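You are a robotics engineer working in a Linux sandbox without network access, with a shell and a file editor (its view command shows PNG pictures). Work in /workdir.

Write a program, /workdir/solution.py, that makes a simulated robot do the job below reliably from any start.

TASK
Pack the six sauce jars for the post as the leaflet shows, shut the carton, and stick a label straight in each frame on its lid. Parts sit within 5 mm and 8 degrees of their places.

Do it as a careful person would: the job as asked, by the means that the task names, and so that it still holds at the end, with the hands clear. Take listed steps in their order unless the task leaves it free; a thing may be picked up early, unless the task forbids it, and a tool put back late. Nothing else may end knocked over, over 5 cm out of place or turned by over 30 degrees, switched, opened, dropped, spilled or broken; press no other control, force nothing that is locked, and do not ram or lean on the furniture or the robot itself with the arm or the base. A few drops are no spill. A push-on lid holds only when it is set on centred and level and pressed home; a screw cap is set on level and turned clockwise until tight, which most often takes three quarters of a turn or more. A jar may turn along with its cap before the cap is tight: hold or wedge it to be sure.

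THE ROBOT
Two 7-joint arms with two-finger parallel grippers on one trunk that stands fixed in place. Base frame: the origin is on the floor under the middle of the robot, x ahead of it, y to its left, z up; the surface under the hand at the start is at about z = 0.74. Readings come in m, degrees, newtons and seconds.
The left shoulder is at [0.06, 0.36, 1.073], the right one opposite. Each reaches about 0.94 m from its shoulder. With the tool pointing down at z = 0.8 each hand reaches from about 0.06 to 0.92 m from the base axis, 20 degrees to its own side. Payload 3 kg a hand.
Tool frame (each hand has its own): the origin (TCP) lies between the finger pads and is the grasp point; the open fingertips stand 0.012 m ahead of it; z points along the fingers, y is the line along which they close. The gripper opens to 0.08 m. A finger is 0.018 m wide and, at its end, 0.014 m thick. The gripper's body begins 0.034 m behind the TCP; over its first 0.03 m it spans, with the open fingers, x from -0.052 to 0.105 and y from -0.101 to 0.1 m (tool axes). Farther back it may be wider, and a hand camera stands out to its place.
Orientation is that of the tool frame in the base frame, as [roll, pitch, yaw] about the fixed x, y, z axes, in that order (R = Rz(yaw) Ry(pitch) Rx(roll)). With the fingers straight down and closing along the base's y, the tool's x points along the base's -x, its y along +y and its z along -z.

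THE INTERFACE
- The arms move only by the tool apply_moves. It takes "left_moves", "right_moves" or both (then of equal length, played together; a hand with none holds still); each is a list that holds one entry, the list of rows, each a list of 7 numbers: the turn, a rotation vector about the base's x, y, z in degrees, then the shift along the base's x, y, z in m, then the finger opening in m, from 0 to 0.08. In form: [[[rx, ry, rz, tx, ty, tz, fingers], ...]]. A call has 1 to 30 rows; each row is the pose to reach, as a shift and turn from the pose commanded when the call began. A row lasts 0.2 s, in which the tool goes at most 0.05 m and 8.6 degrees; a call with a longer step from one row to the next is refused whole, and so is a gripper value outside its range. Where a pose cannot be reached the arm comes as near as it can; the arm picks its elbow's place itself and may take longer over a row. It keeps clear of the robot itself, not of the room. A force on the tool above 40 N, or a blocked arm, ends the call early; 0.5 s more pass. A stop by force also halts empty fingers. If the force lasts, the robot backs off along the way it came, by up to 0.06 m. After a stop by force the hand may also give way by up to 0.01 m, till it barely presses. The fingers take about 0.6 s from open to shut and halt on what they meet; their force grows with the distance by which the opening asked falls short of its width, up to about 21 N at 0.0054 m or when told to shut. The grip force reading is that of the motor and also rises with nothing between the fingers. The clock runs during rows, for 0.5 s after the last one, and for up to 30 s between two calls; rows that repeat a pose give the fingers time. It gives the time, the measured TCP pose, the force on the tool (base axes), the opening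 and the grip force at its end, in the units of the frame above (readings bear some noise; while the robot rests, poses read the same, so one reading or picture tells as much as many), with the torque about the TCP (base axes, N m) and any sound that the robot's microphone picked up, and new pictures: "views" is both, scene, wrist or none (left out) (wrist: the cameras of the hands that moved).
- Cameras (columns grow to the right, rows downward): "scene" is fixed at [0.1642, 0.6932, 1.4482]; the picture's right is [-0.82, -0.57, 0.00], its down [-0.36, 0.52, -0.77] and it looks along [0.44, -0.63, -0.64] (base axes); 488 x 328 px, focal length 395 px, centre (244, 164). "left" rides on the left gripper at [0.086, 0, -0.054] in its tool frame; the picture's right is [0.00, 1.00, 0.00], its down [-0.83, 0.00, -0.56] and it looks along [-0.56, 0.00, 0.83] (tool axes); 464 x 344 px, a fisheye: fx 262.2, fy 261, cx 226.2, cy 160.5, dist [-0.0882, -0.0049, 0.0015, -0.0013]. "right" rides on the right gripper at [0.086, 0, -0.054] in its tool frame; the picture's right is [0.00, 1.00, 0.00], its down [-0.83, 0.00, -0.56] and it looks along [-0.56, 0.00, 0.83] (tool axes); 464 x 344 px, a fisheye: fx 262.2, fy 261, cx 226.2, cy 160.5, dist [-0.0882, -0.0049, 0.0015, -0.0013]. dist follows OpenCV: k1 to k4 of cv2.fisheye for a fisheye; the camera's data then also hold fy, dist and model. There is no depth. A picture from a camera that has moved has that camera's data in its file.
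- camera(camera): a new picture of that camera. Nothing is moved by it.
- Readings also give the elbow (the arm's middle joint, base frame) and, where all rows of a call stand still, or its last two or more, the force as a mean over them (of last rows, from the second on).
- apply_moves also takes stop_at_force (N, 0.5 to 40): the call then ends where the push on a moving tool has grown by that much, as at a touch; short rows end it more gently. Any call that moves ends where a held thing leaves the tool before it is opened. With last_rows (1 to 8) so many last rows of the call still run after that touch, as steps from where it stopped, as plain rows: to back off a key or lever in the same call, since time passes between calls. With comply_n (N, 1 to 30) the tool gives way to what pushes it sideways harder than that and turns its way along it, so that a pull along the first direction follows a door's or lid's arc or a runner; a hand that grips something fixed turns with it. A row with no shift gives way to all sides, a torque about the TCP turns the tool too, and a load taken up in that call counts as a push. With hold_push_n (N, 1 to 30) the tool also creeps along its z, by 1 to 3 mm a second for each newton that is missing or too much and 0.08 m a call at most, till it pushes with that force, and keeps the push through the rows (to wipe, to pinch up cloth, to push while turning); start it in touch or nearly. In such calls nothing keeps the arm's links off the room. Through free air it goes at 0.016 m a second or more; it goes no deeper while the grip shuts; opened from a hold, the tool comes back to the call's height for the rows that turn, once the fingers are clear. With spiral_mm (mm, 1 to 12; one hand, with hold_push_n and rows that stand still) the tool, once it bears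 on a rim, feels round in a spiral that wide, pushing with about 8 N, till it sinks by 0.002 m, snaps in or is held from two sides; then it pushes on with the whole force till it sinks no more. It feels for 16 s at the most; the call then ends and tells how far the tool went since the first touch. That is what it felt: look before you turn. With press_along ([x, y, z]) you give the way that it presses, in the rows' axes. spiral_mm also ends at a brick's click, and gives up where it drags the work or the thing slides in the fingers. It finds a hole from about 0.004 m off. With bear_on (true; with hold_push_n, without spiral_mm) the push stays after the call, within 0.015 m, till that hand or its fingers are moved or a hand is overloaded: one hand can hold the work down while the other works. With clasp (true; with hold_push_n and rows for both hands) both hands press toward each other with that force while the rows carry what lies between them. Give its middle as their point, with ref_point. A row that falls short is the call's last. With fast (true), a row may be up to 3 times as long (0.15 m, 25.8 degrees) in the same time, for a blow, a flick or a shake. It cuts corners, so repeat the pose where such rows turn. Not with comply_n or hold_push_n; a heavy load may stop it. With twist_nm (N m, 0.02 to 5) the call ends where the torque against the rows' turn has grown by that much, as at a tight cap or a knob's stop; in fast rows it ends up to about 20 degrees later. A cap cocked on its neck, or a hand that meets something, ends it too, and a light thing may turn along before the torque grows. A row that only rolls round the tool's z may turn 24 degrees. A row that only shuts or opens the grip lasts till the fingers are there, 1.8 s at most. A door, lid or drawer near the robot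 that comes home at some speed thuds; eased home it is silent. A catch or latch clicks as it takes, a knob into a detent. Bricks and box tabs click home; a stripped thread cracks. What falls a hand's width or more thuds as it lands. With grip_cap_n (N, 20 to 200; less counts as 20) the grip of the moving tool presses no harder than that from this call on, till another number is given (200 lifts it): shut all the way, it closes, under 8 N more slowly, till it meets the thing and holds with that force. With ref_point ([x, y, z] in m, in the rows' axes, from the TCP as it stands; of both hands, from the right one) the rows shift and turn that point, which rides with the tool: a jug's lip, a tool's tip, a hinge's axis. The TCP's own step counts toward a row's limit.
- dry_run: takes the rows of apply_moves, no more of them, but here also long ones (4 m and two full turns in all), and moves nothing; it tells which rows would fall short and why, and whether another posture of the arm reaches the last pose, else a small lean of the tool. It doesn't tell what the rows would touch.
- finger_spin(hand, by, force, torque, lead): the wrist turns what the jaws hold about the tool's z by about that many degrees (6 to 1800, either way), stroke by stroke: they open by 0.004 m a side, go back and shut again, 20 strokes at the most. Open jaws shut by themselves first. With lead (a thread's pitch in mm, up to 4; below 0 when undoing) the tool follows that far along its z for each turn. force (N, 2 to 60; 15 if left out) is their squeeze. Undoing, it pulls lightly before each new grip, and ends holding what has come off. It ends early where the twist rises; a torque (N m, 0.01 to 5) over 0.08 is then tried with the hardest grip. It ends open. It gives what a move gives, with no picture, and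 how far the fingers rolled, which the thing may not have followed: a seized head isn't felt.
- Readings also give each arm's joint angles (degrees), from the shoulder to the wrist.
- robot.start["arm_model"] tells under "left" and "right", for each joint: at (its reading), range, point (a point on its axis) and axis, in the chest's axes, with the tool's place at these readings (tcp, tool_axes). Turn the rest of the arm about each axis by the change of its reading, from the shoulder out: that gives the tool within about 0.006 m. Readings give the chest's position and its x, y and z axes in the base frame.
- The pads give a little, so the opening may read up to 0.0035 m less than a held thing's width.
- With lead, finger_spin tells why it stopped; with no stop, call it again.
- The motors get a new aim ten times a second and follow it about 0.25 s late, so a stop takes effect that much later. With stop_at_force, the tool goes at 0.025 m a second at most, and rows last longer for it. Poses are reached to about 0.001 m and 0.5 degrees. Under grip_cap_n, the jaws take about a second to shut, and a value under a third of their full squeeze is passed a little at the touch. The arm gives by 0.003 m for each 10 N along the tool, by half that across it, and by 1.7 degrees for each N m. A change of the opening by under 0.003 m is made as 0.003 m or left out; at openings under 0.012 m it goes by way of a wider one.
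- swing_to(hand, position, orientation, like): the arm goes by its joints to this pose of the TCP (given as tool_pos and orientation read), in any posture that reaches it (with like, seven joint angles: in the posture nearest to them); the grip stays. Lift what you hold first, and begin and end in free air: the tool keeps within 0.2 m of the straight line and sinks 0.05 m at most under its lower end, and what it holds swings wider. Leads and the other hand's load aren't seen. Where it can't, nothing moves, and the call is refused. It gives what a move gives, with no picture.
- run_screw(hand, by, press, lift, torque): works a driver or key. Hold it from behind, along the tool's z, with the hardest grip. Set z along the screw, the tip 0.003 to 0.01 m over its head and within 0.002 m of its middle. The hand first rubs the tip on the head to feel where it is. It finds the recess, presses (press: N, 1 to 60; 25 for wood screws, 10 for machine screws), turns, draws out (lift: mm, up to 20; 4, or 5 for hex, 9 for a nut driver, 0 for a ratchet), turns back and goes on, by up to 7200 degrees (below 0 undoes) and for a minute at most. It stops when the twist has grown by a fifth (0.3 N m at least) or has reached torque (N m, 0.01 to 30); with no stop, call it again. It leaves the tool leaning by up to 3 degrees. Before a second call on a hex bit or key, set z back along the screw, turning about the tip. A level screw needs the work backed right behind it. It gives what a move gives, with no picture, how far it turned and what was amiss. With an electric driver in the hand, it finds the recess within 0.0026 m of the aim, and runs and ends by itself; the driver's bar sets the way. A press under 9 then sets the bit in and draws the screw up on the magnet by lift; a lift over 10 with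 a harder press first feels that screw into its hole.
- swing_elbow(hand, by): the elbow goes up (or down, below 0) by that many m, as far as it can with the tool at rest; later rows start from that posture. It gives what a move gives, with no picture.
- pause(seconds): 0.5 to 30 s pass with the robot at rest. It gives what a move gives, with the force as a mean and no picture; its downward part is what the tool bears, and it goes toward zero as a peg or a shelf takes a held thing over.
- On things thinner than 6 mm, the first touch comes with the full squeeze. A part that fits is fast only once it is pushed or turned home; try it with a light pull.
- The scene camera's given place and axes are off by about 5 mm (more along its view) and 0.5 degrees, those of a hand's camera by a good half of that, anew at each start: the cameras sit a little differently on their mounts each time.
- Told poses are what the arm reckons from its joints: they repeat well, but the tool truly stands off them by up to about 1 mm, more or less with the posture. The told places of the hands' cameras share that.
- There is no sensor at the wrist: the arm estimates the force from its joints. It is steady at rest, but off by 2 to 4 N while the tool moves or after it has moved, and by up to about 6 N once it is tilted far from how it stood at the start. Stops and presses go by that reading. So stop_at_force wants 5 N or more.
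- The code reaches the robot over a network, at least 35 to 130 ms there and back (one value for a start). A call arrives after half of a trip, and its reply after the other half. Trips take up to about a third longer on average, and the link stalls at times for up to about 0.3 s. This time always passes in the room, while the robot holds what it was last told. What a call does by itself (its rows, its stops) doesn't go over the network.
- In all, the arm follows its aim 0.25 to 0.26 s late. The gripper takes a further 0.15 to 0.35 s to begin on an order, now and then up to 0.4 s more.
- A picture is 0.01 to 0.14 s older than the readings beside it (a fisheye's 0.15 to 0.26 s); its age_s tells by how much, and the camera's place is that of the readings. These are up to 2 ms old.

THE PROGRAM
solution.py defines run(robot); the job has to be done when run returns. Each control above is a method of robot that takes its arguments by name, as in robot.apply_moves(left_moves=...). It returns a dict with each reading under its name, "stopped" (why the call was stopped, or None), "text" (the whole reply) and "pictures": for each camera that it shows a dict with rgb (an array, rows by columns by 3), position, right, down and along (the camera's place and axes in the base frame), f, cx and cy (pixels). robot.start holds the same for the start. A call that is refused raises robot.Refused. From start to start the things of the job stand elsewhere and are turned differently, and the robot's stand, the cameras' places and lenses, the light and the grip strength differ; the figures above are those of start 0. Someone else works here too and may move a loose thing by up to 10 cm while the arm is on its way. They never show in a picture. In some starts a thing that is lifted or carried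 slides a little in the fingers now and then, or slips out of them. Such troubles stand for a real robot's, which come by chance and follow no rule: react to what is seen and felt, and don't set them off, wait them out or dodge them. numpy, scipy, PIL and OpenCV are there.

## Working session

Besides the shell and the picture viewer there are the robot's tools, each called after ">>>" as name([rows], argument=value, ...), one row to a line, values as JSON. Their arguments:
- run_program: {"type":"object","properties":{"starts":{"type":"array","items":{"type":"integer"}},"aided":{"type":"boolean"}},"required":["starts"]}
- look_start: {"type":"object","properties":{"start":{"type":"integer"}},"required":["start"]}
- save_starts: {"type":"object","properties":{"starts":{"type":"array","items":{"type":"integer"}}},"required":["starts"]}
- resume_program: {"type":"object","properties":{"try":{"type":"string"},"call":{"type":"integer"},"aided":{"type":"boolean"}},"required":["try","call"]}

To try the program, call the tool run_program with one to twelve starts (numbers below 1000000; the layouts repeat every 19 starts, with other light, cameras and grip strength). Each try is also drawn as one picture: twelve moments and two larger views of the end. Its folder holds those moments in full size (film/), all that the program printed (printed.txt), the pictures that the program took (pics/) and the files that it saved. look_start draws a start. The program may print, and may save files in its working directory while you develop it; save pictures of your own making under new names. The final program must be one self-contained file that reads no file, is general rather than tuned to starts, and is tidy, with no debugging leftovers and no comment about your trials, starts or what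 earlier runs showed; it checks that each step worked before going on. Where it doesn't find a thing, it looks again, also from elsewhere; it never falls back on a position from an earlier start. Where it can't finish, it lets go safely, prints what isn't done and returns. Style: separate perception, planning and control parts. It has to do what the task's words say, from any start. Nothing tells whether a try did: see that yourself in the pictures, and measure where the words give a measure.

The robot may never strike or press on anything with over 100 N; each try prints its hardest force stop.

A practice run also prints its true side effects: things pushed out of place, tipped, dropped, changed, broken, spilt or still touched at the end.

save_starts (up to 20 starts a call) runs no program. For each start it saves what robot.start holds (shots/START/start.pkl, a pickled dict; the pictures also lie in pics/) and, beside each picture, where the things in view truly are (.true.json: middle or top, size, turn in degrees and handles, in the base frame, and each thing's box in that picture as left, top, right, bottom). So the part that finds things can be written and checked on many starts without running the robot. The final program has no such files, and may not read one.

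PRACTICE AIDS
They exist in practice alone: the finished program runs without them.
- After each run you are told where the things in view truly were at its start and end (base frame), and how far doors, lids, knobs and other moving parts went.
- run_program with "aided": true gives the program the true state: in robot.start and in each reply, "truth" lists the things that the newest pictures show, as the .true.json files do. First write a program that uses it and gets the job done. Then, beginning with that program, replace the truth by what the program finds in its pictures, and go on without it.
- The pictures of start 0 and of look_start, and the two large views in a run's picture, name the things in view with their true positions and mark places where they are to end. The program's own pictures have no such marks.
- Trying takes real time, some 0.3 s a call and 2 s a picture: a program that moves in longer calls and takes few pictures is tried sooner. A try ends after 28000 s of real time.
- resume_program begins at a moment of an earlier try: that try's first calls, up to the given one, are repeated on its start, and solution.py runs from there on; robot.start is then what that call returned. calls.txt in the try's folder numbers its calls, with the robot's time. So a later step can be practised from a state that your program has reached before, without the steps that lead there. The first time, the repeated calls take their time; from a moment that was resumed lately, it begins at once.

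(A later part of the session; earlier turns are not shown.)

```bash
cd /workdir; cat dev/p3_plan.py
```

```text
# ---------------------------------------------------------------------------
# Planning 1: reach, clearance and routes
# ---------------------------------------------------------------------------

SIDES = "left", "right"
SHOULDERS = {"left": np.array([0.06, 0.36, 1.073]), "right": np.array([0.06, -0.36, 1.073])}
ROLL_MIDDLE = {"left": -45.0, "right": 45.0}        # of the last joint, from the arm's bearing
CAMERA_PLACE, CAMERA_AXIS = np.array([0.086, 0, -0.054]), np.array([-0.563, 0, 0.826])
WIDE_OPEN, HANDS_APART = 0.08, 0.225
HAND_EXTRAS = np.array([(87, 0, 20, 20, -38), (50, 0, 20, 12, -55),         # camera and its stalk
                        (-41, 0, 11, 22, -38), (-13, 0, 65, 78, -108)]) * MM    # plug and wrist


def tool_pose(place, yaw=0.0, lean=(0, 0, 0)):
    """Fingers down and turned by yaw, then leant by a rotation vector."""
    return shift(*place) @ turn(lean, 1.0) @ turn(Z, yaw) @ DOWN


def bearing(side, place):
    way = place - SHOULDERS[side]
    return np.degrees(np.arctan2(way[1], way[0]))


def split_pose(side, pose):
    """Place, yaw and lean of a tool pose; the yaw lies within the range of the last joint."""
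    axis = np.cross(-Z, pose[:3, 2])
    lean = unit(axis) * np.degrees(np.arctan2(np.linalg.norm(axis), -pose[2, 2]))
    middle = bearing(side, pose[:3, 3] - 0.2 * pose[:3, 2]) + ROLL_MIDDLE[side]
    return np.r_[pose[:3, 3], middle + wrap(yaw_of(turn(lean, -1.0) @ pose @ DOWN) - middle), lean]


def steps_between(side, start, goal, stride, spin):
    """Even steps to the goal, none longer than stride (m) and spin (degrees)."""
    first = split_pose(side, start)
    change = split_pose(side, goal) - first
    count = max(np.linalg.norm(change[:3]) / stride, (abs(change[3]) + np.linalg.norm(change[4:])) / spin, 1)
    shares = np.linspace(0, 1, 1 + int(np.ceil(count)))[1:]
    return [tool_pose(part[:3], part[3], part[4:]) for part in first + shares[:, None] * change]


def roll_of(side, pose):
    """How far the last joint is turned from the middle of its range."""
    return split_pose(side, pose)[3] - bearing(side, pose[:3, 3] - 0.2 * pose[:3, 2]) - ROLL_MIDDLE[side]


def reach_margin(side, pose):
    """How far a pose lies within the arm's reach, in m; a degree of roll counts as 2 mm."""
    axis = pose[:3, 2]
    flange = pose[:3, 3] - 0.207 * axis - SHOULDERS[side]
    wrist = flange - 0.088 * unit(flange - (flange @ axis) * axis)
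    return min(0.712 - np.linalg.norm(wrist), np.linalg.norm(wrist[:2]) - 0.195,
               (148 - abs(roll_of(side, pose))) * 2 * MM)


def hand_columns(opening, load=None):
    """The hand and its load as columns that reach back along the tool: middle x y, half x y, front z."""
    columns = [(*middle[:2], *half[:2], middle[2] + half[2]) for middle, half in hand_blocks(opening)]
    columns += list(HAND_EXTRAS)
    if load is not None:
        shape, grip = load
        points = apply(grip, np.vstack([shape.tops, shape.tops * (1, 1, 0)]))
        low, high = points.min(axis=0), points.max(axis=0)
        columns.append((*(low + high)[:2] / 2, *(high - low)[:2] / 2, high[2]))
    return np.array(columns)


class Obstacles:
    """Points on the tops of things."""

    def __init__(self, things):
        clouds = [apply(thing.pose, thing.shape.tops) for thing in things]
        self.count, self.points = len(clouds), np.vstack([np.zeros((0, 3)), *clouds])
        self.owners = np.repeat(np.arange(self.count), [len(cloud) for cloud in clouds]).astype(int)

    def gaps(self, pose, columns):
        """The gap between the hand and each thing, 0.1 m at most."""
        near = (np.abs(self.points[:, :2] - pose[:2, 3]) < 0.22).all(axis=1)
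        local = apply(inverse(pose), self.points[near])[:, None]
        sideways = (np.abs(local[..., :2] - columns[:, :2]) - columns[:, 2:4]).max(axis=-1)
        gaps = np.full(self.count + 1, 0.1)
        np.minimum.at(gaps, self.owners[near], np.maximum(sideways, local[..., 2] - columns[:, 4]).min(axis=1))
        return gaps


def height_over_bench(pose, columns):
    lowest = columns[:, [0, 1, 4]] @ pose[2, :3] - columns[:, 2:4] @ np.abs(pose[2, :2])
    return pose[2, 3] + lowest.min() - BENCH


def strain(side, poses, columns, obstacles):
    """How awkward it is to hold the hand in these poses; endless if it cannot be done."""
    margin = min(reach_margin(side, pose) for pose in poses)
    if margin < 0 or min(height_over_bench(pose, columns) for pose in poses) < 1.5 * MM:
        return np.inf
    gaps = np.min([obstacles.gaps(pose, columns) for pose in poses], axis=0)
    if gaps.min() < 1.5 * MM:
        return np.inf
    roll = roll_of(side, poses[0]) + ROLL_MIDDLE[side]
    pointing, outward = poses[0][:2, 2], unit(poses[0][:2, 3] - SHOULDERS[side][:2])
    leaning = (pointing @ pointing) ** 2 * (2.5 - 2 * unit(pointing) @ outward)
    return 2 * np.exp(-gaps / (4 * MM)).sum() + np.exp(-margin / (15 * MM)) + 0.08 * (roll / 90) ** 2 + leaning


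def plan_route(side, start, goal, columns, obstacles):
    """Waypoints that rise, cross and sink, as low and direct as clearance and reach allow."""
    best, best_cost, best_gap = None, np.inf, 0.0
    detours = itertools.product(np.arange(0, 0.2, 0.015), (0, 0.06, 0.12, 0.18, -0.08))
    for rise, pull in sorted(detours, key=lambda detour: 2 * detour[0] + abs(detour[1])):
        if 2 * rise + abs(pull) >= best_cost:
            break
        height = max(start[2, 3], goal[2, 3]) + rise
        first, last = (raised(pose, height - pose[2, 3]) for pose in (start, goal))
        corners = [first, last]
        if pull:
            far = max(first[0, 3], last[0, 3]) - pull
            corners[1:1] = [shift(x=-pull if pull < 0 else min(far - pose[0, 3], 0)) @ pose for pose in corners]
        path = [first] + [pose for a, b in zip(corners, corners[1:]) for pose in steps_between(side, a, b, 0.02, 10)]
        gap = min(obstacles.gaps(pose, columns).min() for pose in path)
        margin = min(reach_margin(side, pose) for pose in path)
        cost = 2 * rise + abs(pull) + 40 * max(14 * MM - gap, 0) + 20 * max(-margin, 0)
        if cost < best_cost:
            best, best_cost, best_gap = corners + [goal], cost, gap
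    if best_gap < 1 * MM:
        raise Setback("there is no clear way for the hand")
    return best


def camera_aimed(target, distance, heading, lean):
    """The tool pose whose camera faces the heading and looks straight at the target."""
    pose = turn(Z, heading) @ turn(Y, -lean) @ DOWN
    return shift(*(target - apply(pose, CAMERA_PLACE + distance * CAMERA_AXIS))) @ pose


def plan_viewpoint(side, target, distance, swing, obstacles):
    """A pose from which to look at a place, swung round it from the arm's own side; or None."""
    options = []
    for lean, more in itertools.product((0, -12, 12, -24, 24), (1.0, 1.25, 1.5)):
        pose = camera_aimed(target, distance * more, bearing(side, target) + swing, lean)
        if pose[2, 3] > BENCH + 0.12:
            cost = strain(side, [pose], hand_columns(WIDE_OPEN), obstacles)
            options.append((cost + 0.1 * (lean / 12) ** 2 + more, pose))
    cost, pose = min(options, key=lambda option: option[0])
    return pose if np.isfinite(cost) else None


def plan_watch(side, hand, load, base, things):
    """Where the idle hand's camera sees most of a held thing and of a corner of its base; or None."""
    obstacles, options = Obstacles(things), []
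    marks = [apply(thing.pose, thing.shape.points) for thing in (load, base)]
    target = (marks[0].mean(axis=0) + marks[1].mean(axis=0)) / 2
    for heading, lean, distance in itertools.product((30, 40, 50, 60, 70), (21, 29, 37), (0.33, 0.38, 0.43)):
        heading *= 1 if side == "right" else -1
        pose = camera_aimed(target, distance, heading, lean)
        if flat_distance(pose, hand.pose) < HANDS_APART:
            continue
        eye, cost = apply(pose, CAMERA_PLACE), strain(side, [pose], hand_columns(WIDE_OPEN), obstacles)
        blockers = [hand] + [thing for thing in things if thing not in (load, base) and thing.place[2] < BENCH + MM]
        for points, weight in zip(marks, (2, 1)):
            cost += weight * np.any([thing.hides(eye, points, 0) for thing in blockers], axis=0).mean()
        options.append((cost + 2 * distance + 0.4 * np.cos(np.radians(2 * (heading - yaw_of(base.pose)))) ** 2, pose))
    cost, pose = min(options, key=lambda option: option[0], default=(np.inf, None))
    return pose if np.isfinite(cost) else None


def rest_pose(side):
    return tool_pose((0.42, 0.50 if side == "left" else -0.46, 1.04))


def sweep_poses(side):
    """Poses from which the two hand cameras together see the whole bench."""
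    stops = {"left": ((0.43, 0.25, 10), (0.58, 0.10, 5), (0.72, 0.34, 0)),
             "right": ((0.41, -0.18, 10), (0.72, -0.20, 0), (0.56, -0.30, 5))}
    return [tool_pose((x, y, 1.045), 0, lean * Y) for x, y, lean in stops[side]]


# ---------------------------------------------------------------------------
# Planning 2: how each part is taken, and where it goes
# ---------------------------------------------------------------------------

@dataclass
class Handling:
    """How a kind of part is handled; lengths are in m."""

    grasps: list            # tool poses in the part's frame, each with a price
    turns: tuple            # turns about its upright axis that make no difference
    approach: float         # finger openings: coming in, holding, letting go
    squeeze: float
    release: float
    width: tuple            # the range of the opening's reading while it is held
    mouth: float            # height above its seat at which it starts to enter
    push: float             # force (N) that ends the way in
    play: float             # how well it has to be aimed
    watched: bool           # whether the other hand's camera helps to aim it
    drop: float = 0.0       # it is let go so much higher, where the fingers cannot follow


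def grasp(height, along=0.0, yaw=0.0, tilt=0.0):
    return shift(along * MM, 0, height * MM) @ turn(Z, yaw) @ turn(Y, tilt) @ DOWN


def round_grasps(height, extra=0.0):
    return [(grasp(height + abs(tilt) / 15, tilt=tilt), extra + abs(tilt) / 40)
            for tilt in (0, -8, 8, -16, 16, -24, 24, -32, 32)]


def righting_grasps(height):
    """From the side, for standing up a round part that has fallen over."""
    return [(grasp(height, tilt=tilt), 6 + abs(tilt - 62) / 20) for tilt in (62, 52, 72)]


def divider_grasps(offsets):
    return [(grasp(height, sense * along), (height - 30) / 8 + along / 150)
            for along in offsets for sense in (-1, 1) for height in (30, 33, 36)]


ANY_TURN, HALF_TURN = tuple(range(0, 360, 15)), (0, 180)
HANDLING = {
    PAD: Handling([(grasp(14), 0), (grasp(15), 0.15), (grasp(16), 0.6)], HALF_TURN, 0.048, 0.024, 0.046,
                  (0.015, 0.040), 0.042, 7, 0.0012, True),
    LONG: Handling(divider_grasps((0, 14, 28, 50, 68)), HALF_TURN, 0.018, 0.0, 0.018,
                   (0.0012, 0.005), 0.032, 8, 0.0015, True),
    SHORT: Handling(divider_grasps((17, 28, 40)), HALF_TURN, 0.018, 0.0, 0.018,
                    (0.0012, 0.005), 0.034, 8, 0.0015, True),
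    SLEEVE: Handling(round_grasps(45) + round_grasps(50, 2.5) + righting_grasps(38), ANY_TURN, 0.068, 0.048, 0.060,
                     (0.038, 0.056), 0.034, 7, 0.0025, False, 0.005),
    JAR: Handling(round_grasps(63) + righting_grasps(48), ANY_TURN, 0.060, 0.030, 0.054,
                  (0.038, 0.047), 0.048, 7, 0.0015, False),
    LID: Handling([(grasp(94, yaw=yaw), 0) for yaw in (90, -90)], (0,), 0.040, 0.0, 0.040,
                  (0.007, 0.014), 0.022, 15, 0.0010, True),
}
PAD_SEAT, LONG_SEAT, LID_SEAT = shift(z=4 * MM), shift(z=14 * MM), shift(z=24 * MM)
SHORT_SEATS = [upright(side * 31.5 * MM, 0, 14 * MM, side * 90) for side in (-1, 1)]
CELL_SEATS = [shift(x * MM, y * MM, 14 * MM) for x in (-63, 0, 63) for y in (31.5, -31.5)]
LABEL_FRAMES = (ADDRESS, shift(-55 * MM, 0, 67.2 * MM)), (FRAGILE, shift(55 * MM, 0, 67.2 * MM))


@dataclass(eq=False)
class Seat:
    """Where a part belongs, in the frame of the thing that takes it."""

    base: Thing
    offset: np.ndarray

    @property
    def pose(self):
        return self.base.pose @ self.offset


@dataclass
class Transfer:
    """An arm, a grasp, and the part's turn when it is taken."""

    side: str
    grasp: np.ndarray
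    turn: float
    cost: float


def best_turn(side, pose, tool_in_part, turns, opening, obstacles):
    """The least strain of a grasp on a part at a pose, and the part's turn that gives it."""
    columns = hand_columns(opening)
    tools = [pose @ turn(Z, angle) @ tool_in_part for angle in turns]
    return min((strain(side, [tool, raised(tool, 0.03), raised(tool, 0.09)], columns, obstacles), angle)
               for tool, angle in zip(tools, turns))


def plan_transfer(thing, goal, others, busy_side):
    """The easiest way for one hand, best the busy one, to take a thing and set it at the goal; or None."""
    way, obstacles, best = HANDLING[thing.shape], Obstacles(others), None
    for (tool_in_part, price), side in itertools.product(way.grasps, SIDES):
        price += 0.2 * (side != busy_side) + 0.4 * ((thing.place[1] > goal[1, 3] - 0.08) != (side == "left"))
        if best and price >= best.cost:
            continue
        taking, angle = best_turn(side, thing.pose, tool_in_part, way.turns, way.approach, obstacles)
        if price + taking >= (best.cost if best else np.inf):
            continue
        leaving, _ = best_turn(side, raised(goal, way.drop), tool_in_part, way.turns, way.release, obstacles)
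        cost = price + taking + leaving
        if cost < (best.cost if best else np.inf):
            best = Transfer(side, tool_in_part, angle, cost)
    return best


def plan_stopover(thing, goal, others, spots, busy_side):
    """The best free spot at which to stand a thing that no hand can bring to its goal at once; or None."""
    obstacles, options = Obstacles(others), []
    footprint = np.array([[0, 0, *thing.shape.tops[:, :2].max(axis=0), 0.2]])
    for spot in spots:
        if obstacles.gaps(spot, footprint).min() > 8 * MM:
            first = plan_transfer(thing, spot, others, busy_side)
            second = first and plan_transfer(Thing(thing.shape, spot), goal, others, first.side)
            if second:
                options.append((first.cost + second.cost, spot))
    return min(options, key=lambda option: option[0])[1] if options else None


def way_in(shape):
    """A part's poses, from its seat, on the way in.

    A divider has little play between the walls. It dips one end in, brings that against
    the wall, which nudges the carton into line, and only then lowers the other end.
    """
    if shape not in (LONG, SHORT):
        return [shift(z=HANDLING[shape].drop - 1.5 * MM)]
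    dip = turn(Y, np.degrees(4.5 * MM / shape.tops[:, 0].max()))
    return [shift(x * MM, 0, z * MM) @ slant for x, z, slant in (
        (-2.5, 39, dip), (-2.5, 31.5, dip), (3, 31.5, dip), (3, 26, np.eye(4)), (2, 22, np.eye(4)), (2, -1.5, np.eye(4)))]


def misfit(shape, pose, wanted):
    """The largest sideways and upward miss of a part's underside, and its lean from the wanted pose."""
    offset = inverse(wanted) @ pose
    if shape.period == 0:
        points = np.zeros((1, 3))
    else:
        points = shape.tops * (1, 1, 0)
    miss = apply(offset, points) - points
    return np.linalg.norm(miss[:, :2], axis=1).max(), miss[:, 2].max(), lean_of(offset)


# ---------------------------------------------------------------------------
# Planning 3: peeling a label off by its free end, and laying it down
# ---------------------------------------------------------------------------

class LabelMoves:
    """Tool poses in a label's frame (mm). The fingers slope down towards it and close on its faces.

    The label bends at two creases; its first third, the tab, juts out from the feeder.
    A skew swings the hand sideways in the label's plane, away from what stands near.
    """

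    HALF, THIRD, BITE = 40.0, 26.7, 4.0     # the tab's end lies BITE behind the TCP
    JAW, LAYING_SLOPE = 44.0, 65.0
    PARTED, HOVER = 26.0, 1.8

    def __init__(self, side, slope, skew):
        self.side, self.slope, self.skew = side, slope, skew
        corner = 9 * abs(np.sin(np.radians(skew))) + 12 * (np.cos(np.radians(skew)) - 1)
        self.flip = turn(Z, 0 if side == "left" else 180) @ shift(z=-corner * MM) @ turn(Y, skew)
        self.along = np.array([np.cos(np.radians(slope)), -np.sin(np.radians(slope))])
        self.across = np.array([-self.along[1], self.along[0]])

    def for_laying(self):
        return LabelMoves(self.side, self.LAYING_SLOPE, self.skew)

    def tool(self, point, slope=None):
        slope = self.slope if slope is None else slope
        return shift(0, point[0] * MM, point[1] * MM) @ turn(X, 90 - slope) @ DOWN @ self.flip

    @property
    def grip(self):
        """The pose of a straight, held label in the tool frame."""
        return inverse(self.tool((self.BITE - self.HALF, 0), 0))

    def under_tab(self, bend, jaw, back=0.0, up=0.0):
        """The lower finger under the end of the tab, which is bent up by so many degrees."""
        end = np.array([-np.cos(np.radians(bend)), np.sin(np.radians(bend))]) * self.THIRD
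        end += (self.THIRD - self.HALF - back, up)
        return self.tool(end + self.BITE * self.along + jaw / 2 * self.across)

    def peeled(self, angle, up=0.0):
        """Holding the tab while the rest rises at an angle from the label's far end."""
        crease = np.array([-np.cos(np.radians(angle)), np.sin(np.radians(angle))]) * 2 * self.THIRD
        return self.tool(crease + (self.HALF, up) - (self.THIRD - self.BITE) * self.along)

    def hanging(self):
        """The held label hangs straight down over the frame's middle."""
        return self.tool((0, 2 * self.HALF + 24), 90)

    def letting_go(self, pressed):
        """Poses that free the tab from the lower finger, to which it sticks, without lifting the rest.

        The fingers part a little, with the lower one staying at the tab. Then the hand rocks upright
        and sinks, till one fingertip hovers over the label and the other, behind it, has bent the tab down.
        """
        tip_height = (pressed @ inverse(self.flip) @ shift(z=12 * MM))[2, 3] / MM
        overlap = np.clip(self.THIRD + tip_height / self.along[1], 8, 22)
        behind = np.sqrt((self.THIRD + 1) ** 2 - (overlap + self.HOVER) ** 2)
        parted = [shift(0, *(gap / 2 * self.across + (0, 0.5)) * MM) @ pressed for gap in (8, self.PARTED)]
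        return parted, self.tool((self.THIRD - self.HALF - behind + self.PARTED / 2, 12 + self.HOVER), 90)

    def dab(self, third, height):
        return LabelMoves(self.side, 90, 0).tool((third * self.THIRD, 12 + height))


def plan_label(label, frame, others):
    """The moves with the least strain that bring a label from the feeder into its frame; or None."""
    obstacles, options = Obstacles(others), []
    for side, slope, skew in itertools.product(SIDES, (60, 55, 65, 50, 45, 40), (0, -8, 8, -16, 16, -24, 24)):
        taking = LabelMoves(side, slope, skew)
        laying = taking.for_laying()
        cost = strain(side, [label.pose @ taking.under_tab(0, taking.JAW, back) for back in (14, 0)],
                      hand_columns(taking.JAW * MM), obstacles)
        cost += strain(side, [label.pose @ taking.peeled(slope, up) for up in (0, 40)], hand_columns(0), obstacles)
        cost += strain(side, [frame @ laying.peeled(angle) for angle in (8, laying.slope)], hand_columns(0), obstacles)
        options.append((cost + abs(slope - 60) / 15 + abs(skew) / 40, taking))
    cost, taking = min(options, key=lambda option: option[0])
    return taking if np.isfinite(cost) else None
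```

```bash
cd /workdir; cat dev/p4_control.py dev/tail.py dev/xlabel.py dev/build.sh dev/mkresume.py; head -c 1500 dev/xstate.py
```

```text
# ---------------------------------------------------------------------------
# Control 1: one arm with its fingers and its camera
# ---------------------------------------------------------------------------

CRUISE, CARRY = (0.04, 8), (0.025, 6)       # paces, in m and degrees a row
RISE, SLOW, PEEL, CREEP = (0.008, 2), (0.005, 2), (0.004, 2), (0.002, 1)


class Arm:
    ROWS = 30

    def __init__(self, robot, side):
        self.robot, self.side, self.mount = robot, side, Correction(MOUNT_SPREAD)
        self._read(robot.start)
        self.aim, self.asked = self.pose, self.opening      # what was last commanded
        self.load = self.grip = None                        # the held thing and its pose in the tool frame
        self.width = self.pinch = None                      # how wide it reads; its pose in the tool frame at first
        self.source = self.taken_at = None                  # its pose and the tool's when it was taken

    def _read(self, reply):
        self.pose = shift(*reply[self.side + "_tool_pos"])
        self.pose[:3, :3] = Rotation.from_euler("xyz", reply[self.side + "_orientation"], degrees=True).as_matrix()
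        self.opening, self.squeeze = reply[self.side + "_opening"], reply[self.side + "_gripper_force"]
        self.stopped = reply["stopped"] or ""

    def _play(self, poses, openings, **options):
        """One call. Rows count from the commanded pose, which is tracked here."""
        rows = [[*Rotation.from_matrix(pose[:3, :3] @ self.aim[:3, :3].T).as_rotvec(degrees=True),
                 *(pose[:3, 3] - self.aim[:3, 3]), opening] for pose, opening in zip(poses, openings)]
        try:
            reply = self.robot.apply_moves(**{self.side + "_moves": [np.array(rows).tolist()]}, **options)
        except self.robot.Refused as refusal:
            raise Setback(f"a move was refused ({refusal})") from refusal
        self._read(reply)
        self.asked = openings[-1]
        fell_short = "out of reach" in reply["text"]
        lag = twist_of(inverse(poses[-1]) @ self.pose)
        self.aim = self.pose if self.stopped or fell_short else nudged(poses[-1], 0.3 * lag)
        if self.load is not None:
            self.load.pose, self.load.look = self.pose @ self.grip, self.load.shape.squeezed(self.opening)
        if fell_short and np.linalg.norm(lag[:3]) > 3 * MM:
            raise Setback("a pose was out of reach")

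    def move(self, *goals, pace=CRUISE, opening=None, guard=None):
        """Go through the goals. With a guard (N), stop at a touch and return False."""
        opening = self.asked if opening is None else opening
        path, last = [], self.aim
        for goal in goals:
            if np.abs(goal - last).max() > 1e-4:
                path += steps_between(self.side, last, goal, *pace) + [goal] * (pace in (CRUISE, CARRY))
            last = goal
        path += [last] * (1 if pace in (CRUISE, CARRY) else 2)
        while path:
            part = path[:self.ROWS]
            self._play(part, [opening] * len(part), **({"stop_at_force": guard} if guard else {}))
            done = len(part)
            if self.load is not None and not self.holds():
                raise Setback(f"the {self.load.shape.name} slipped out of the fingers")
            if "left the tool" in self.stopped:         # also said when a soft thing merely settles
                done = 1 + int(np.argmin([np.abs(pose - self.pose).max() for pose in part]))
                path[done:done + 1] = steps_between(self.side, self.aim, path[min(done, len(path) - 1)], *pace)
            elif self.stopped and guard:
                return False
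            elif self.stopped:
                raise Setback("the hand met something on its way")
            path = path[done:]
        return True

    def move_fingers(self, poses, opening):
        """Open or shut while passing through poses that lie close together."""
        for _ in range(2):
            self._play(poses, [opening] * len(poses))
            if not self.stopped:
                return
            poses = [poses[-1]] * 2

    def set_fingers(self, opening):
        self.move_fingers([self.aim] * 2, opening)

    def take(self, thing, grip, width):
        """Note what the shut fingers should now hold; returns whether they do."""
        self.width = width
        if self.holds():
            self.load, self.grip, self.pinch = thing, grip, grip
            self.source, self.taken_at = thing.pose, self.aim
        return self.load is not None

    def holds(self):
        return self.width[0] <= self.opening <= self.width[1] and self.squeeze > 0.5

    def unload(self):
        self.load.look, self.load = self.load.shape, None

    def let_go(self, opening):
        self.unload()
        self.set_fingers(opening)

    def columns(self, opening=None):
        load = None if self.load is None else (self.load.shape, self.grip)
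        return hand_columns(max(self.opening, opening or 0.0), load)

    def look(self):
        picture = self.robot.camera(camera=self.side)["pictures"][self.side]
        return View(picture, self.pose, self.opening, self.mount)

    def watch(self, worker):
        """A picture of what the other arm is doing."""
        view = self.look()
        view.stance.freedom, view.in_the_way = OTHER_ARM_SPREAD, [hand_as_thing(worker.pose, worker.opening)]
        return view


# ---- development logging ----
import pickle, time, sys
import builtins
_TR=open('trace.txt','w')
def print(*a,**k):
    builtins.print(*a,file=_TR,flush=True)
    if not str(a[0]).startswith(('  ','Step')): builtins.print(*a)
_LOG=[]; _T={'t':0.0,'truth':{}}
def _desc(T):
    e=Rotation.from_matrix(T[:3,:3]).as_euler('xyz',degrees=True)
    return '[%.1f %.1f %.1f | %.1f %.1f %.1f]'%(*(T[:3,3]*1000),*e)
def _caller(n=2):
    f=sys._getframe(n); out=[]
    while f and len(out)<3:
        if not f.f_code.co_name.startswith(('_','<')): out.append(f.f_code.co_name)
        f=f.f_back
    return '<'.join(out)
_play0=Arm._play
def _play(self,poses,openings,**kw):
    rb=self.robot; box={}
    class R:
        Refused=rb.Refused
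        def apply_moves(s,**k):
            box['r']=rb.apply_moves(**k); _T['n']=_T.get('n',0)+1; return box['r']
    self.robot=R()
    try: _play0(self,poses,openings,**kw)
    finally:
        self.robot=rb
        if 'r' in box:
            r=box['r']; s=self.side; _T['t']=r['t']
            extra=[l[:170] for l in r['text'].split('\n') if l and not l.startswith(('left_','right_','t:','chest','stops so far','truth','left joints allow','right joints allow'))]
            print(f"  #{_T['n']} t{r['t']} {s[0]} {_caller()} n{len(poses)} {_desc(self.pose)} e{np.round((self.pose[:3,3]-poses[-1][:3,3])*1000,1).tolist()} F{r[s+'_wrist_force']} op{self.opening} gf{self.squeeze} el{np.round(r[s+'_elbow'],2).tolist()} {extra or ''}")
Arm._play=_play
_look0=Arm.look
def _look(self):
    r=self.robot.camera(camera=self.side); _T['n']=_T.get('n',0)+1
    v=View(r['pictures'][self.side],self.pose,self.opening,self.mount); v.index=len(_LOG)
    P=_T.get('packer')
    _LOG.append((_caller(),self.side,r['pictures'][self.side],self.pose,self.opening,self.mount.pose.copy(),[(t.shape.name,t.pose.copy(),None if t.look is t.shape else np.abs(t.look.points[:,1]).max()/np.abs(t.shape.points[:,1]).max()) for t in P.bench.things],r.get('truth')))
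    if r.get('truth'): _T['truth']=r['truth']
    print(f"  #{_T['n']} PIC {v.index} {self.side[0]} {_caller()}")
    return v
Arm.look=_look
def _true(thing):
    name={'carton':'jar carton','lid':'carton lid'}.get(thing.shape.name,thing.shape.name)
    c=[t for t in _T['truth'] or [] if t['name']==name and 'centre' in t]
    if not c: return ''
    mid=apply(thing.pose,[0,0,{'lid':0.051}.get(thing.shape.name,thing.shape.tops[:,2].max()/2)])
    t=min(c,key=lambda t:np.linalg.norm(np.array(t['centre'])-mid))
    return ' TRUE-est %s yaw %.1f'%(np.round((np.array(t['centre'])-mid)*1000,1).tolist(),wrap(t.get('yaw',0)-yaw_of(thing.pose),180) if thing.shape.period else 0)
def _wrap(name):
    f=getattr(Bench,name)
    def g(self,thing,*a,**k):
        before=thing.pose.copy(); r=f(self,thing,*a,**k)
        if _caller().startswith('review') and r and flat_distance(before,thing.pose)<0.005: return r
        for t in [thing]+([a[0]] if name=='fit_pair' else []):
            print(f"    {name} {t.shape.name} -> {r} sup {t.support:.2f}/{t.marks_seen} {_desc(t.pose)}"+(f" moved {_desc(inverse(before)@t.pose)}" if t is thing else '')+_true(t))
        return r
    setattr(Bench,name,g)
for _n in ('confirm','search','fit_pair'): _wrap(_n)
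_misfit0=misfit
def misfit(shape,pose,wanted):
    r=_misfit0(shape,pose,wanted); print(f"    misfit {shape.name} {_caller()} aside {r[0]*1000:.1f} high {r[1]*1000:.1f} lean {r[2]:.1f} {_desc(inverse(wanted)@pose)}"); return r
_init0=Hands.__init__
def _init(self,*a): _init0(self,*a); _T['packer']=self
Hands.__init__=_init
_cal0=Hands.calibrate
def _cal(self,side):
    if side=='right':
        for t in self.bench.things: print('    stock',t.shape.name,f'{t.support:.2f}',_desc(t.pose))
    _cal0(self,side); print('    mount',side,_desc(self.arms[side].mount.pose),self.bench.one(PAD).support)
Hands.calibrate=_cal
def _state(P):
    th=P.bench.things
    return dict(things=[(t.shape.name,t.pose,t.level) for t in th],packed={th.index(t):o for t,o in P.bench.packed.items()},spots=P.bench.spots,
                arms={s:(a.mount.pose,a.aim,a.asked) for s,a in P.arms.items()},busy=P.busy.side)
_STATES={}
def _mark(cls,name):
    f=getattr(cls,name)
    def g(self,*a,**k):
        _STATES[_T.get('n',0)]=(name,a[0].name,_state(self.hands)); print(f"  STATE after call {_T.get('n',0)}: {name} {a[0].name}")
        return f(self,*a,**k)
    setattr(cls,name,g)
_mark(Packer,'pack_one'); _mark(Labeller,'stick')
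_held0=Bench.fit_held
def _held(self,thing,base,views,tool,pinch):
    r=_held0(self,thing,base,views,tool,pinch); print(f"    slide {thing.shape.name} {_desc(inverse(tool)@thing.pose@inverse(pinch))}"); return r
Bench.fit_held=_held
_run0=run
def run(robot):
    np.set_printoptions(legacy='1.25',suppress=True)
    try: _run0(robot)
    except Exception:
        import traceback; print(traceback.format_exc()[-900:])
    finally: pickle.dump(_LOG,open('log.pkl','wb')); pickle.dump(_STATES,open('states.pkl','wb')); print('cpu',time.process_time())

_play1=Arm._play
def _play2(self,poses,openings,**kw):
    _play1(self,poses,openings,**kw)
    c=_caller()
    if 'lay' in c and 'aim' not in c: self.look()
Arm._play=_play2
def leaflet_steps(hands, flaws):
    bench, labeller = hands.bench, Labeller(hands)
    yield "restore"
    restore(hands); arm=hands.busy; label=bench.one(ADDRESS); moves=LabelMoves('left',65,0); arm.asked=0.0
    assert arm.take(label,moves.grip,PINCHED_LABEL)
    frame=Seat(bench.parcel,LABEL_FRAMES[0][1])
    labeller.lay(frame,moves); print('straight',labeller.press_on(label,frame,moves)); bench.mark_packed(label)
    for shape, offset in LABEL_FRAMES[1:]:
        yield f"the {shape.name}"
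        if not labeller.stick(shape, Seat(bench.parcel, offset)):
            flaws.append(f"the {shape.name} is not seen straight in its frame")
#!/bin/bash
cd /workdir
cat dev/p0_geom.py dev/p1_view.py dev/p2_things.py dev/p2b_bench.py dev/p3_plan.py dev/p4_control.py dev/p5_job.py > tmp/sol.py
for f in "$@"; do cat dev/$f.py >> tmp/sol.py; done
python3 -c "compile(open('tmp/sol.py').read(),'s','exec')" && cp tmp/sol.py solution.py && wc -l solution.py
# mkresume.py RUN STATECALL -> dev/xstate.py : restores the believed state in a resumed try
import sys,pickle,base64,numpy as np
S=pickle.load(open(f'/workdir/runs/{sys.argv[1]}/states.pkl','rb')); st=S[int(sys.argv[2])][2]
def plain(o):
    if isinstance(o,np.ndarray): return o.tolist()
    if isinstance(o,dict): return {k:plain(v) for k,v in o.items()}
    if isinstance(o,(list,tuple)): return [plain(v) for v in o]
    return float(o) if isinstance(o,np.floating) else o
open('/workdir/dev/xstate.py','w').write('\n_ST='+repr(plain(st))+'''
def restore(hands):
    SH={s.name:s for s in (CARTON,PAD,RACK,SLEEVE,JAR,LID,FEEDER,LEAFLET,LONG,SHORT,FRAGILE,ADDRESS)}; b=hands.bench
    b.things=[Thing(SH[n],np.array(p)) for n,p,l in _ST['things']]
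    for t,(n,p,l) in zip(b.things,_ST['things']): t.level=l
    b.packed={b.things[i]:np.array(o) for i,o in _ST['packed'].items()}; b.spots=[np.array(s) for s in _ST['spots']]
    b.parcel=next((t for t in b.things if t.shape is CARTON),None) or b.one(LID)
    for s,(m,aim,asked) in _ST['arms'].items(): hands.arms[s].mount.pose=np.array(m)
    if hands.busy.side!=_ST['busy']: hands.busy,hands.idle=hands.idle,hands.busy
''')

_ST={'things': [['lid', [[-0.0667196503869506, 0.9977717616029446, 0.0, 0.6262543609460863], [-0.9977717616029446, -0.0667196503869506, 0.0, 0.05017493800992728], [0.0, 0.0, 1.0, 0.7640000029867672], [0.0, 0.0, 0.0, 1.0]], 0.74], ['rack', [[-0.16689652394085647, 0.9859744166541338, -5.893633685911053e-12, 0.39860463677631064], [-0.9859744166541339, -0.16689652394085644, 7.430856362706968e-11, 0.2905454924749992], [7.228271569904728e-11, 1.821281300383521e-11, 1.0, 0.7399999994159824], [0.0, 0.0, 0.0, 1.0]], 0.74], ['label feeder', [[0.36925907796456536, 0.9293264944790711, -4.5915628506959907e-10, 0.8770961137106177], [-0.9293264944790708, 0.36925907796456536, 1.2578454066892136e-10, 0.31071716616485806], [2.864425327059441e-10, 3.802590173121614e-10, 0.9999999999999999, 0.7399999995239385], [0.0, 0.0, 0.0, 1.0]], 0.74], ['leaflet', [[0.052335956242943904, 0.9986295347545737, 0.0, 0.7550000000000006], [-0.9986295347545737, 0.052335956242943904, 0.0, -0.019999999999999574], [0.0, 0.0, 0.9999999999999998, 0.74], [0.0, 0.0, 0.0, 1.0]], 0.74], ['fragile label', [[0.36925907796456536, 0.9293264944790711, -4.5915628506959907e-10, 0.8918664767897129], [-0.9293264944790708, 0.36925907796456536, 1.2578454066892136e-10, 0.2735441063965127], [2.864425327059441e-10, 3.802590173121614e-10, 0.9999999999999999, 0.8259999995353962], [0.0, 0.0, 0.0, 1.0]], 0.8259999995353962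], ['address label', [[0.36925907796456536, 0.9293264944790711, -4.5915628506959907e-10, 0.8623257505525477], [-0.92932
```

```bash
cd /workdir; cat dev/p2b_bench.py dev/p2_things.py
```

```text
# ---------------------------------------------------------------------------
# Perception 3: what stands where
# ---------------------------------------------------------------------------

class Setback(Exception):
    """A step went wrong in a way that another try may mend."""


class Unfinished(Exception):
    """The job cannot be finished."""


SURE = 0.55         # share of a thing's marks that must lie on edges for it to count as seen
FEW_MARKS = 12
WIDE_FIT = (12, 8, 5, 3, 2, 1.5, 1.5)
PINCHED, ASKEW = spread(3, 0.4, 3, 0.3, 3, 0.4), spread(30, 30, 8, 10, 10, 20)
PERCHES = BENCH + np.array([47, 66, 84]) * MM       # heights at which a falling thing may be caught by others
FOOTPRINTS = {LID: (110, 80), CARTON: (110, 80), SLEEVE: (25, 25), JAR: (25, 25), LONG: (92, 12), SHORT: (61, 12)}


def is_seen(thing):
    return thing.support >= SURE and thing.marks_seen >= FEW_MARKS


def facing_away(pose):
    """Of a pose and its half turn, the one whose y axis points away from the robot or to its right."""
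    return pose if abs(wrap(yaw_of(pose) + 110)) < 90 else pose @ turn(Z, 180)


def hand_as_thing(tool, opening):
    """A hand that blocks the other camera's sight."""
    shape = Shape("hand", 360)
    shape.boxes = hand_blocks(opening) + [(np.array([80, 0, -70]) * MM, np.array([30, 20, 32]) * MM)]
    return Thing(shape, tool)


class Bench:
    """The things in their last seen poses. A packed thing keeps its pose in the parcel's frame."""

    CENSUS = (LID, 1), (CARTON, 1), (PAD, 1), (RACK, 1), (FEEDER, 1), (LEAFLET, 1), (SLEEVE, 6), (JAR, 6)

    def __init__(self):
        self.things, self.packed = [], {}
        self.parcel = None      # the carton, and its lid once it is shut
        self.spots = []         # where parts stood, and may stand again

    def one(self, shape):
        return next(thing for thing in self.things if thing.shape is shape)

    def loose(self, shape):
        return [thing for thing in self.things if thing.shape is shape and thing not in self.packed]

    def besides(self, *excluded):
        return [thing for thing in self.things if thing not in excluded]

    def mark_packed(self, thing):
        if thing.shape is LID:
            self.things, self.packed, self.parcel = self.besides(self.parcel, *self.packed), {}, thing
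        else:
            self.packed[thing] = inverse(self.parcel.pose) @ thing.pose

    def _accept(self, thing, before):
        """Keep a newly fitted pose if the pictures bear it out; returns whether they do."""
        if not is_seen(thing):
            thing.pose = before
        elif thing in self.packed:
            self.mark_packed(thing)
        for part, offset in self.packed.items():
            part.pose = self.parcel.pose @ offset
        return is_seen(thing)

    def note_fall(self, thing, source):
        """Guess where a thing that slipped came to rest: back at its source, or on the bench below it."""
        near = flat_distance(thing.pose, source) < 0.03
        thing.pose = source if near else upright(*thing.place[:2], BENCH, yaw_of(thing.pose))

    def taken(self, place, seeker=None):
        """Whether a place lies within a thing that is already known."""
        for thing in self.besides(seeker, *(self.packed if seeker is self.parcel else ())):
            local = apply(inverse(thing.pose), place)
            if (np.abs(local[:2]) < np.array(FOOTPRINTS.get(thing.shape, 0)) * MM).all():
                if local[2] < thing.shape.tops[:, 2].max() - 10 * MM:
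                    return True
        return False

    def _best_matches(self, survey, shape, pattern, z, count, seeker=None, freedom=ON_BENCH):
        """Things of a shape where a pattern of hues fits best, ranked by hues and edges together."""
        found = [(score, pose) for score, pose in survey.candidates(pattern, z, count + 30)
                 if not self.taken(pose[:3, 3], seeker)][:count + 2]
        ranked = []
        for score, pose in found:
            guesses = [Thing(shape, pose @ guess) for guess in pattern.guesses]
            for thing in guesses:
                fit([thing], survey.views, in_own_axes(freedom, thing.pose), self.besides(seeker))
            best = max(guesses, key=lambda thing: thing.support)
            ranked.append((score + 0.5 * best.support, best))
        return [thing for _, thing in sorted(ranked, key=lambda pair: -pair[0])[:count]]

    def take_stock(self, views):
        """Find everything in pictures of the whole bench; returns the things that remain doubtful."""
        self.things = []
        survey = Survey(views, *BENCH_AREA)
        for shape, count in self.CENSUS:
            if shape is LEAFLET:
                self.things.append(Thing(shape, survey.candidates(shape, BENCH, 1, np.arange(-150.0, -29, 3))[0][1]))
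            else:
                self.things += self._best_matches(survey, shape, shape, BENCH, count)
            if shape is PAD:
                fit(self.things, views, mounts=list({view.mount: None for view in views}))
                survey = Survey(views, *BENCH_AREA)
        doubtful = [thing for thing in self.things if thing.shape is not LEAFLET and not is_seen(thing)]
        self.parcel = self.one(CARTON)
        for thing in self.parcel, self.one(LID):
            thing.pose = facing_away(thing.pose)
        self.spots = [thing.pose for thing in self.things if thing.shape in (PAD, SLEEVE, JAR)]
        for holder, slots in (RACK, RACK_SLOTS), (FEEDER, FEEDER_SPOTS):
            self.things += [Thing(shape, self.one(holder).pose @ shift(*np.array(offset) * MM))
                            for shape, offset in slots]
        return doubtful

    def confirm(self, thing, views):
        """Refine a thing's pose; if the pictures do not bear it out, leave it as it was."""
        before = thing.pose
        guesses = [shift(x * MM, y * MM) @ before for x, y in itertools.product((0, -4, 4, -8, 8), repeat=2)]
        fit_from(guesses, [thing], views, in_own_axes(ON_BENCH, before), self.things)
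        return self._accept(thing, before)

    def search(self, thing, views, radius, perched=False):
        """Look for a thing, upright or fallen, within a radius of its last place; its front stays on the same side."""
        shape, before, middle = thing.shape, thing.pose, thing.place[:2]
        survey = Survey(views, np.maximum(middle - radius, BENCH_AREA[0]), np.minimum(middle + radius, BENCH_AREA[1]))
        levels, freedom = (PERCHES, ASKEW) if perched else ([thing.level], ON_BENCH)
        matches = [match for pattern in (shape, shape.fallen) if pattern for z in levels
                   for match in self._best_matches(survey, shape, pattern, z, 1, thing, freedom)
                   if is_seen(match) and not self.taken(match.place, thing)]
        if not matches:
            return False
        match = max(matches, key=lambda match: match.support)
        flipped = shape.period == 180 and match.pose[:3, 0] @ before[:3, 0] < 0
        thing.pose, thing.support, thing.marks_seen = match.pose @ turn(Z, 180 * flipped), match.support, match.marks_seen
        return self._accept(thing, before)

    def fit_pair(self, thing, base, views, guesses, freedom):
        """Fit a thing together with what it goes into; returns whether the thing is seen."""
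        before = thing.pose, base.pose
        fit_from(guesses, [thing, base], views, [freedom, spread(3, 3, 0, 0, 0, 2)], self.things)
        self._accept(base, before[1])
        return self._accept(thing, before[0])

    def fit_held(self, thing, base, views, tool, pinch):
        """A held thing can only slide and swing between the finger pads, from the pose in which it was pinched."""
        x, _, z, _, swing, _ = twist_of(inverse(tool) @ thing.pose @ inverse(pinch))
        guesses = [tool @ shift(x + along * MM, 0, z + out * MM) @ turn(Y, np.degrees(swing) + more) @ pinch
                   for out, along, more in itertools.product((0, 3, 6, 9), (0, -4, 4), (0, -3, 3, -7, 7, -12, 12))]
        return self.fit_pair(thing, base, views, guesses, in_own_axes(PINCHED, pinch))

    def fit_seated(self, thing, base, views):
        """A thing that was let go at its seat may stand higher there, or be caught by one end."""
        half, heights = thing.shape.tops[:, 0].max(), (0, 4, 9, 15, 22, 32)
        guesses = [thing.pose @ shift(z=(left + right) / 2 * MM) @ turn(Y, np.degrees((left - right) * MM / 2 / half))
                   for left, right in itertools.product(heights, heights)]
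        return self.fit_pair(thing, base, views, guesses, spread(2, 2, 1.5, 1.5, 1.5, 1.5))

    def review(self, views, place):
        """Refine the loose things round a place; returns those that are gone from the pictures."""
        missing = []
        for thing in self.besides(*self.packed):
            if thing.shape in (CARTON, LID, PAD, SLEEVE, JAR) and 0 < np.linalg.norm(thing.place - place) < 0.2:
                if not self.confirm(thing, views) and thing.marks_seen > 40 and thing.support < 0.3:
                    missing.append(thing)
        return missing

# ---------------------------------------------------------------------------
# Perception 2: the things of this job (x runs along a thing, y away from its front)
# ---------------------------------------------------------------------------

BENCH = 0.74
BENCH_AREA = (0.14, -0.56), (1.06, 0.62)


def carton_shape():
    shape = Shape("carton", 180)
    shape.rectangle(96, 65, 46, "light|brown", (22, 16))
    shape.rectangle(93, 62, 46, "light|brown", (22, 16), sense=-1)
    shape.rectangle(100, 69, 24, "brown", (12, 8))
    shape.rectangle(100, 69, 0, "brown", (12, 8))
    for side in (-1, 1):
        shape.box((-96, 96), (side * 62, side * 65), (0, 46))
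        shape.box((side * 93, side * 96), (-65, 65), (0, 46))
        shape.box((-100, 100), (side * 65, side * 69), (0, 24))
        shape.box((side * 96, side * 100), (-69, 69), (0, 24))
    shape.patch("brown", 0.5, 42, border(94, 63))
    shape.patch("brown", 0.5, 12, border(96, 65))
    shape.patch("brown", -0.5, 46, border(107, 76))
    shape.patch("brown", -0.3, 0, border(109, 78))
    return shape


def pad_shape():
    shape = Shape("foam pad", 180, soft_width=33.3, held_tint="light|dark")
    shape.rectangle(86, 60, 10, "light", (20, 14))
    for y in (-31, 31):
        shape.circle(14, 10, "light", 14, sense=-1, y=y)
    shape.box((-86, 86), (-60, 60), (0, 10))
    shape.patch("white", 0.6, 10, border(79, 53))
    shape.patch("white", -0.6, 10, border(93, 67))
    shape.patch("white", 0.3, 10, round_about(21) + (0, 31), round_about(21) - (0, 31))
    shape.patch("white", -0.3, 8, round_about(6) + (0, 31), round_about(6) - (0, 31))
    return shape


def divider_shape(name, half):
    shape = Shape(name, 180)
    for side in (-1, 1):
        shape.line((-half, side * 1.5, 34), (half, side * 1.5, 34), -side * Y, "light|brown", int(half / 3.5))
        shape.line((-half, side * 1.5, 0), (half, side * 1.5, 0), Z, "brown", int(half / 7))
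        for face in (-1.5, 1.5):
            shape.line((side * half, face, 0), (side * half, face, 34), unit(-side * X - face / 1.5 * Y), "brown", 10)
        for z, inward in ((0, Z), (34, -Z)):
            shape.line((side * half, -1.5, z), (side * half, 1.5, z), unit(inward - side * X), "brown", 3)
    shape.box((-half, half), (-1.5, 1.5), (0, 34))
    for z in (10, 26):
        shape.patch("brown", 0.5, z, area((4 - half, half - 4), (0, 0)))
    shape.patch("brown", -0.5, 42, area((-half, half), (0, 0)))
    shape.patch("brown", -0.5, 18, *(area((side * (half + 5), side * (half + 11)), (0, 0)) for side in (-1, 1)))
    return shape


def rack_shape():
    """The block in whose slots the dividers stand; it is known by them."""
    shape = Shape("rack", 360)
    for divider, offset in RACK_SLOTS:
        shape.include(divider, offset)
    shape.box((-35, 35), (-60, 60), (0, 17))
    shape.patch("brown", 0.3, 15, area((-28, 28), (-54, 54)))
    shape.patch("brown", 0.4, 26, area((-60, -40), (-42, 0), 42), area((40, 60), (-42, 0), 42))
    shape.patch("brown", 0.4, 26, area((-88, -44), (42, 42)), area((44, 88), (42, 42)))
    shape.patch("brown", -0.6, 26, area((-92, -70), (-42, 0), 21), area((70, 92), (-42, 0), 21),
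                area((-104, -100), (36, 48)), area((100, 104), (36, 48)))
    shape.patch("brown", -0.5, 15, area((-80, 80), (72, 72)), area((-60, 60), (-72, -72)))
    shape.guesses = [turn(Z, half) @ shift(x * MM) for half in (0, 180) for x in (-18, 0, 18)]
    return shape


def on_its_side(radius, height):
    """A shape for the patches of a round thing that lies with its top towards x."""
    shape = Shape("fallen", 360)
    shape.guesses = [shift((x - height / 2) * MM, 0, radius * MM) @ turn(Y, 90) for x in (0, -6, 6)]
    return shape


def sleeve_shape():
    shape = Shape("net sleeve", 0, soft_width=53)
    shape.circle(25, 46.3, "pink|mauve", 28, rod=1.8)
    shape.circle(25, 46.3, "pink|mauve", 28, rod=-1.8)
    shape.circle(26.8, 1.5, "pink|mauve", 20)
    shape.drum(24.5, 0, 43)
    shape.top(round_about(26.5, 30), 48)
    shape.patch("pink", 1.0, 46, round_about(25, 40))
    shape.patch("pink", -0.5, 46, round_about(34, 40))
    shape.patch("pink", -0.3, 46, round_about(15))
    shape.fallen = on_its_side(26.5, 48)
    for y in (0, 15, 24):
        z = 26.5 + np.sqrt(25 ** 2 - y ** 2)
        shape.fallen.patch("pink", 0.4, z, area((-22, 22), (-y, y), 44))
        shape.fallen.patch("pink", -0.2, z, area((-32, 32), (-y, y), 64))
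    return shape


def jar_shape():
    shape = Shape("sauce jar", 0)
    shape.circle(20.9, 69.5, "gold", 32)
    shape.circle(21.2, 58.6, "yellow", 24, inward=Z)
    shape.circle(22.3, 40.6, "red", 24, inward=Z)
    shape.circle(21.9, 1.5, "red", 24, inward=Z)
    for side, (low, high, radius, tint, count) in itertools.product((-1, 1), (
            (58, 70, 21.0, "gold", 2), (40, 58, 22.0, "red", 4), (16, 40, 22.3, "light|dark", 5), (2, 16, 22.0, "red", 2))):
        shape.line((0, 0, low), (0, 0, high), X, tint, count, rod=side * radius)
    shape.drum(22.0, 1, 56)
    shape.drum(20.9, 56, 69)
    shape.top(np.vstack([round_about(22), round_about(12, 12)]), 70)
    shape.patch("gold", 1.0, 68, round_about(16), round_about(8, 12))
    shape.patch("gold", -0.7, 70, round_about(31))
    shape.fallen = on_its_side(22, 70)
    shape.fallen.patch("gold", 0.4, 42, area((27, 33), (-9, 9)))
    shape.fallen.patch("red", 0.6, 42, area((9, 20), (-9, 9)), area((-31, -24), (-9, 9)))
    shape.fallen.patch("red", -0.4, 42, area((-15, 0), (-9, 9)))
    return shape


def lid_shape():
    shape = Shape("lid", 180)
    shape.rectangle(100, 69, 67, "light|brown", (22, 16))
    shape.rectangle(100, 69, 0, "brown", (14, 10))
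    for side in (-1, 1):
        shape.rectangle(32, 48.75, 67, "line", (6, 9), x=side * 55)
        shape.line((0, -36, 96.5), (0, 36, 96.5), X, "red", 8, rod=side * 5)
    shape.box((-100, 100), (-69, 69), (0, 67))
    shape.box((-4, 4), (-47, 47), (92.5, 100.5))
    shape.patch("brown", 0.6, 66, border(93, 62))
    shape.patch("brown", -0.6, 67, border(108, 77))
    shape.patch("red", 0.6, 96, area((0, 0), (-36, 36)))
    return shape


def label_shape(name, hue):
    shape = Shape(name, 180, held_tint="light|dark|red")
    shape.rectangle(25, 40, 0, "light" if hue == "white" else "red", (10, 16))
    shape.box((-25, 25), (-40, 40), (-0.2, 0))
    shape.patch(hue, 1.0, 0, border(20, 35))
    shape.patch(hue, -0.8, 0, border(31, 46))
    return shape


def feeder_shape():
    """The dark block on which the labels wait; the origin is midway between them."""
    shape = Shape("label feeder", 360)
    for label, offset in FEEDER_SPOTS:
        shape.include(label, offset)
    shape.box((-76, 76), (-13, 50), (0, 85))
    shape.patch("red", 0.7, 86, border(20, 35) + (40, 0))
    shape.patch("red", -0.5, 86, border(31, 46) + (40, 0))
    shape.patch("white", 0.4, 86, border(20, 35) - (40, 0))
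    shape.patch("white", -0.6, 85, area((-9, 9), (-8, 40)), area((-66, 66), (45, 45)))
    return shape


def leaflet_shape():
    """A sheet leaning back from its lower edge, known by the two lowest drawings."""
    shape = Shape("leaflet", 360)
    back, rise = np.cos(np.radians(60)), np.sin(np.radians(60))
    for up, left, right in ((38, -140, -70), (60, -140, -125), (22, 56, 144), (78, 56, 144)):
        shape.patch("brown", 0.25, up * rise, area((left, right), (up * back,) * 2))
    shape.patch("red", 0.25, 50 * rise, area((118, 134), (50 * back,) * 2))
    shape.patch("brown", -0.6, 50 * rise, *(area(xs, (50 * back,) * 2) for xs in ((-195, -160), (-45, 40), (160, 195))))
    sheet = area((-212, 212), (0, 310), 8)
    shape.top(sheet * (1, back), sheet[:, 1] * rise + 4)
    return shape


LONG, SHORT = divider_shape("long divider", 92), divider_shape("short divider", 61)
FRAGILE, ADDRESS = label_shape("fragile label", "red"), label_shape("address label", "white")
RACK_SLOTS = (LONG, (0, 42, 7)), (SHORT, (0, 0, 7)), (SHORT, (0, -42, 7))
FEEDER_SPOTS = (FRAGILE, (40, 0, 86)), (ADDRESS, (-40, 0, 86))
CARTON, PAD, SLEEVE, JAR, LID = carton_shape(), pad_shape(), sleeve_shape(), jar_shape(), lid_shape()
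RACK, FEEDER, LEAFLET = rack_shape(), feeder_shape(), leaflet_shape()
```

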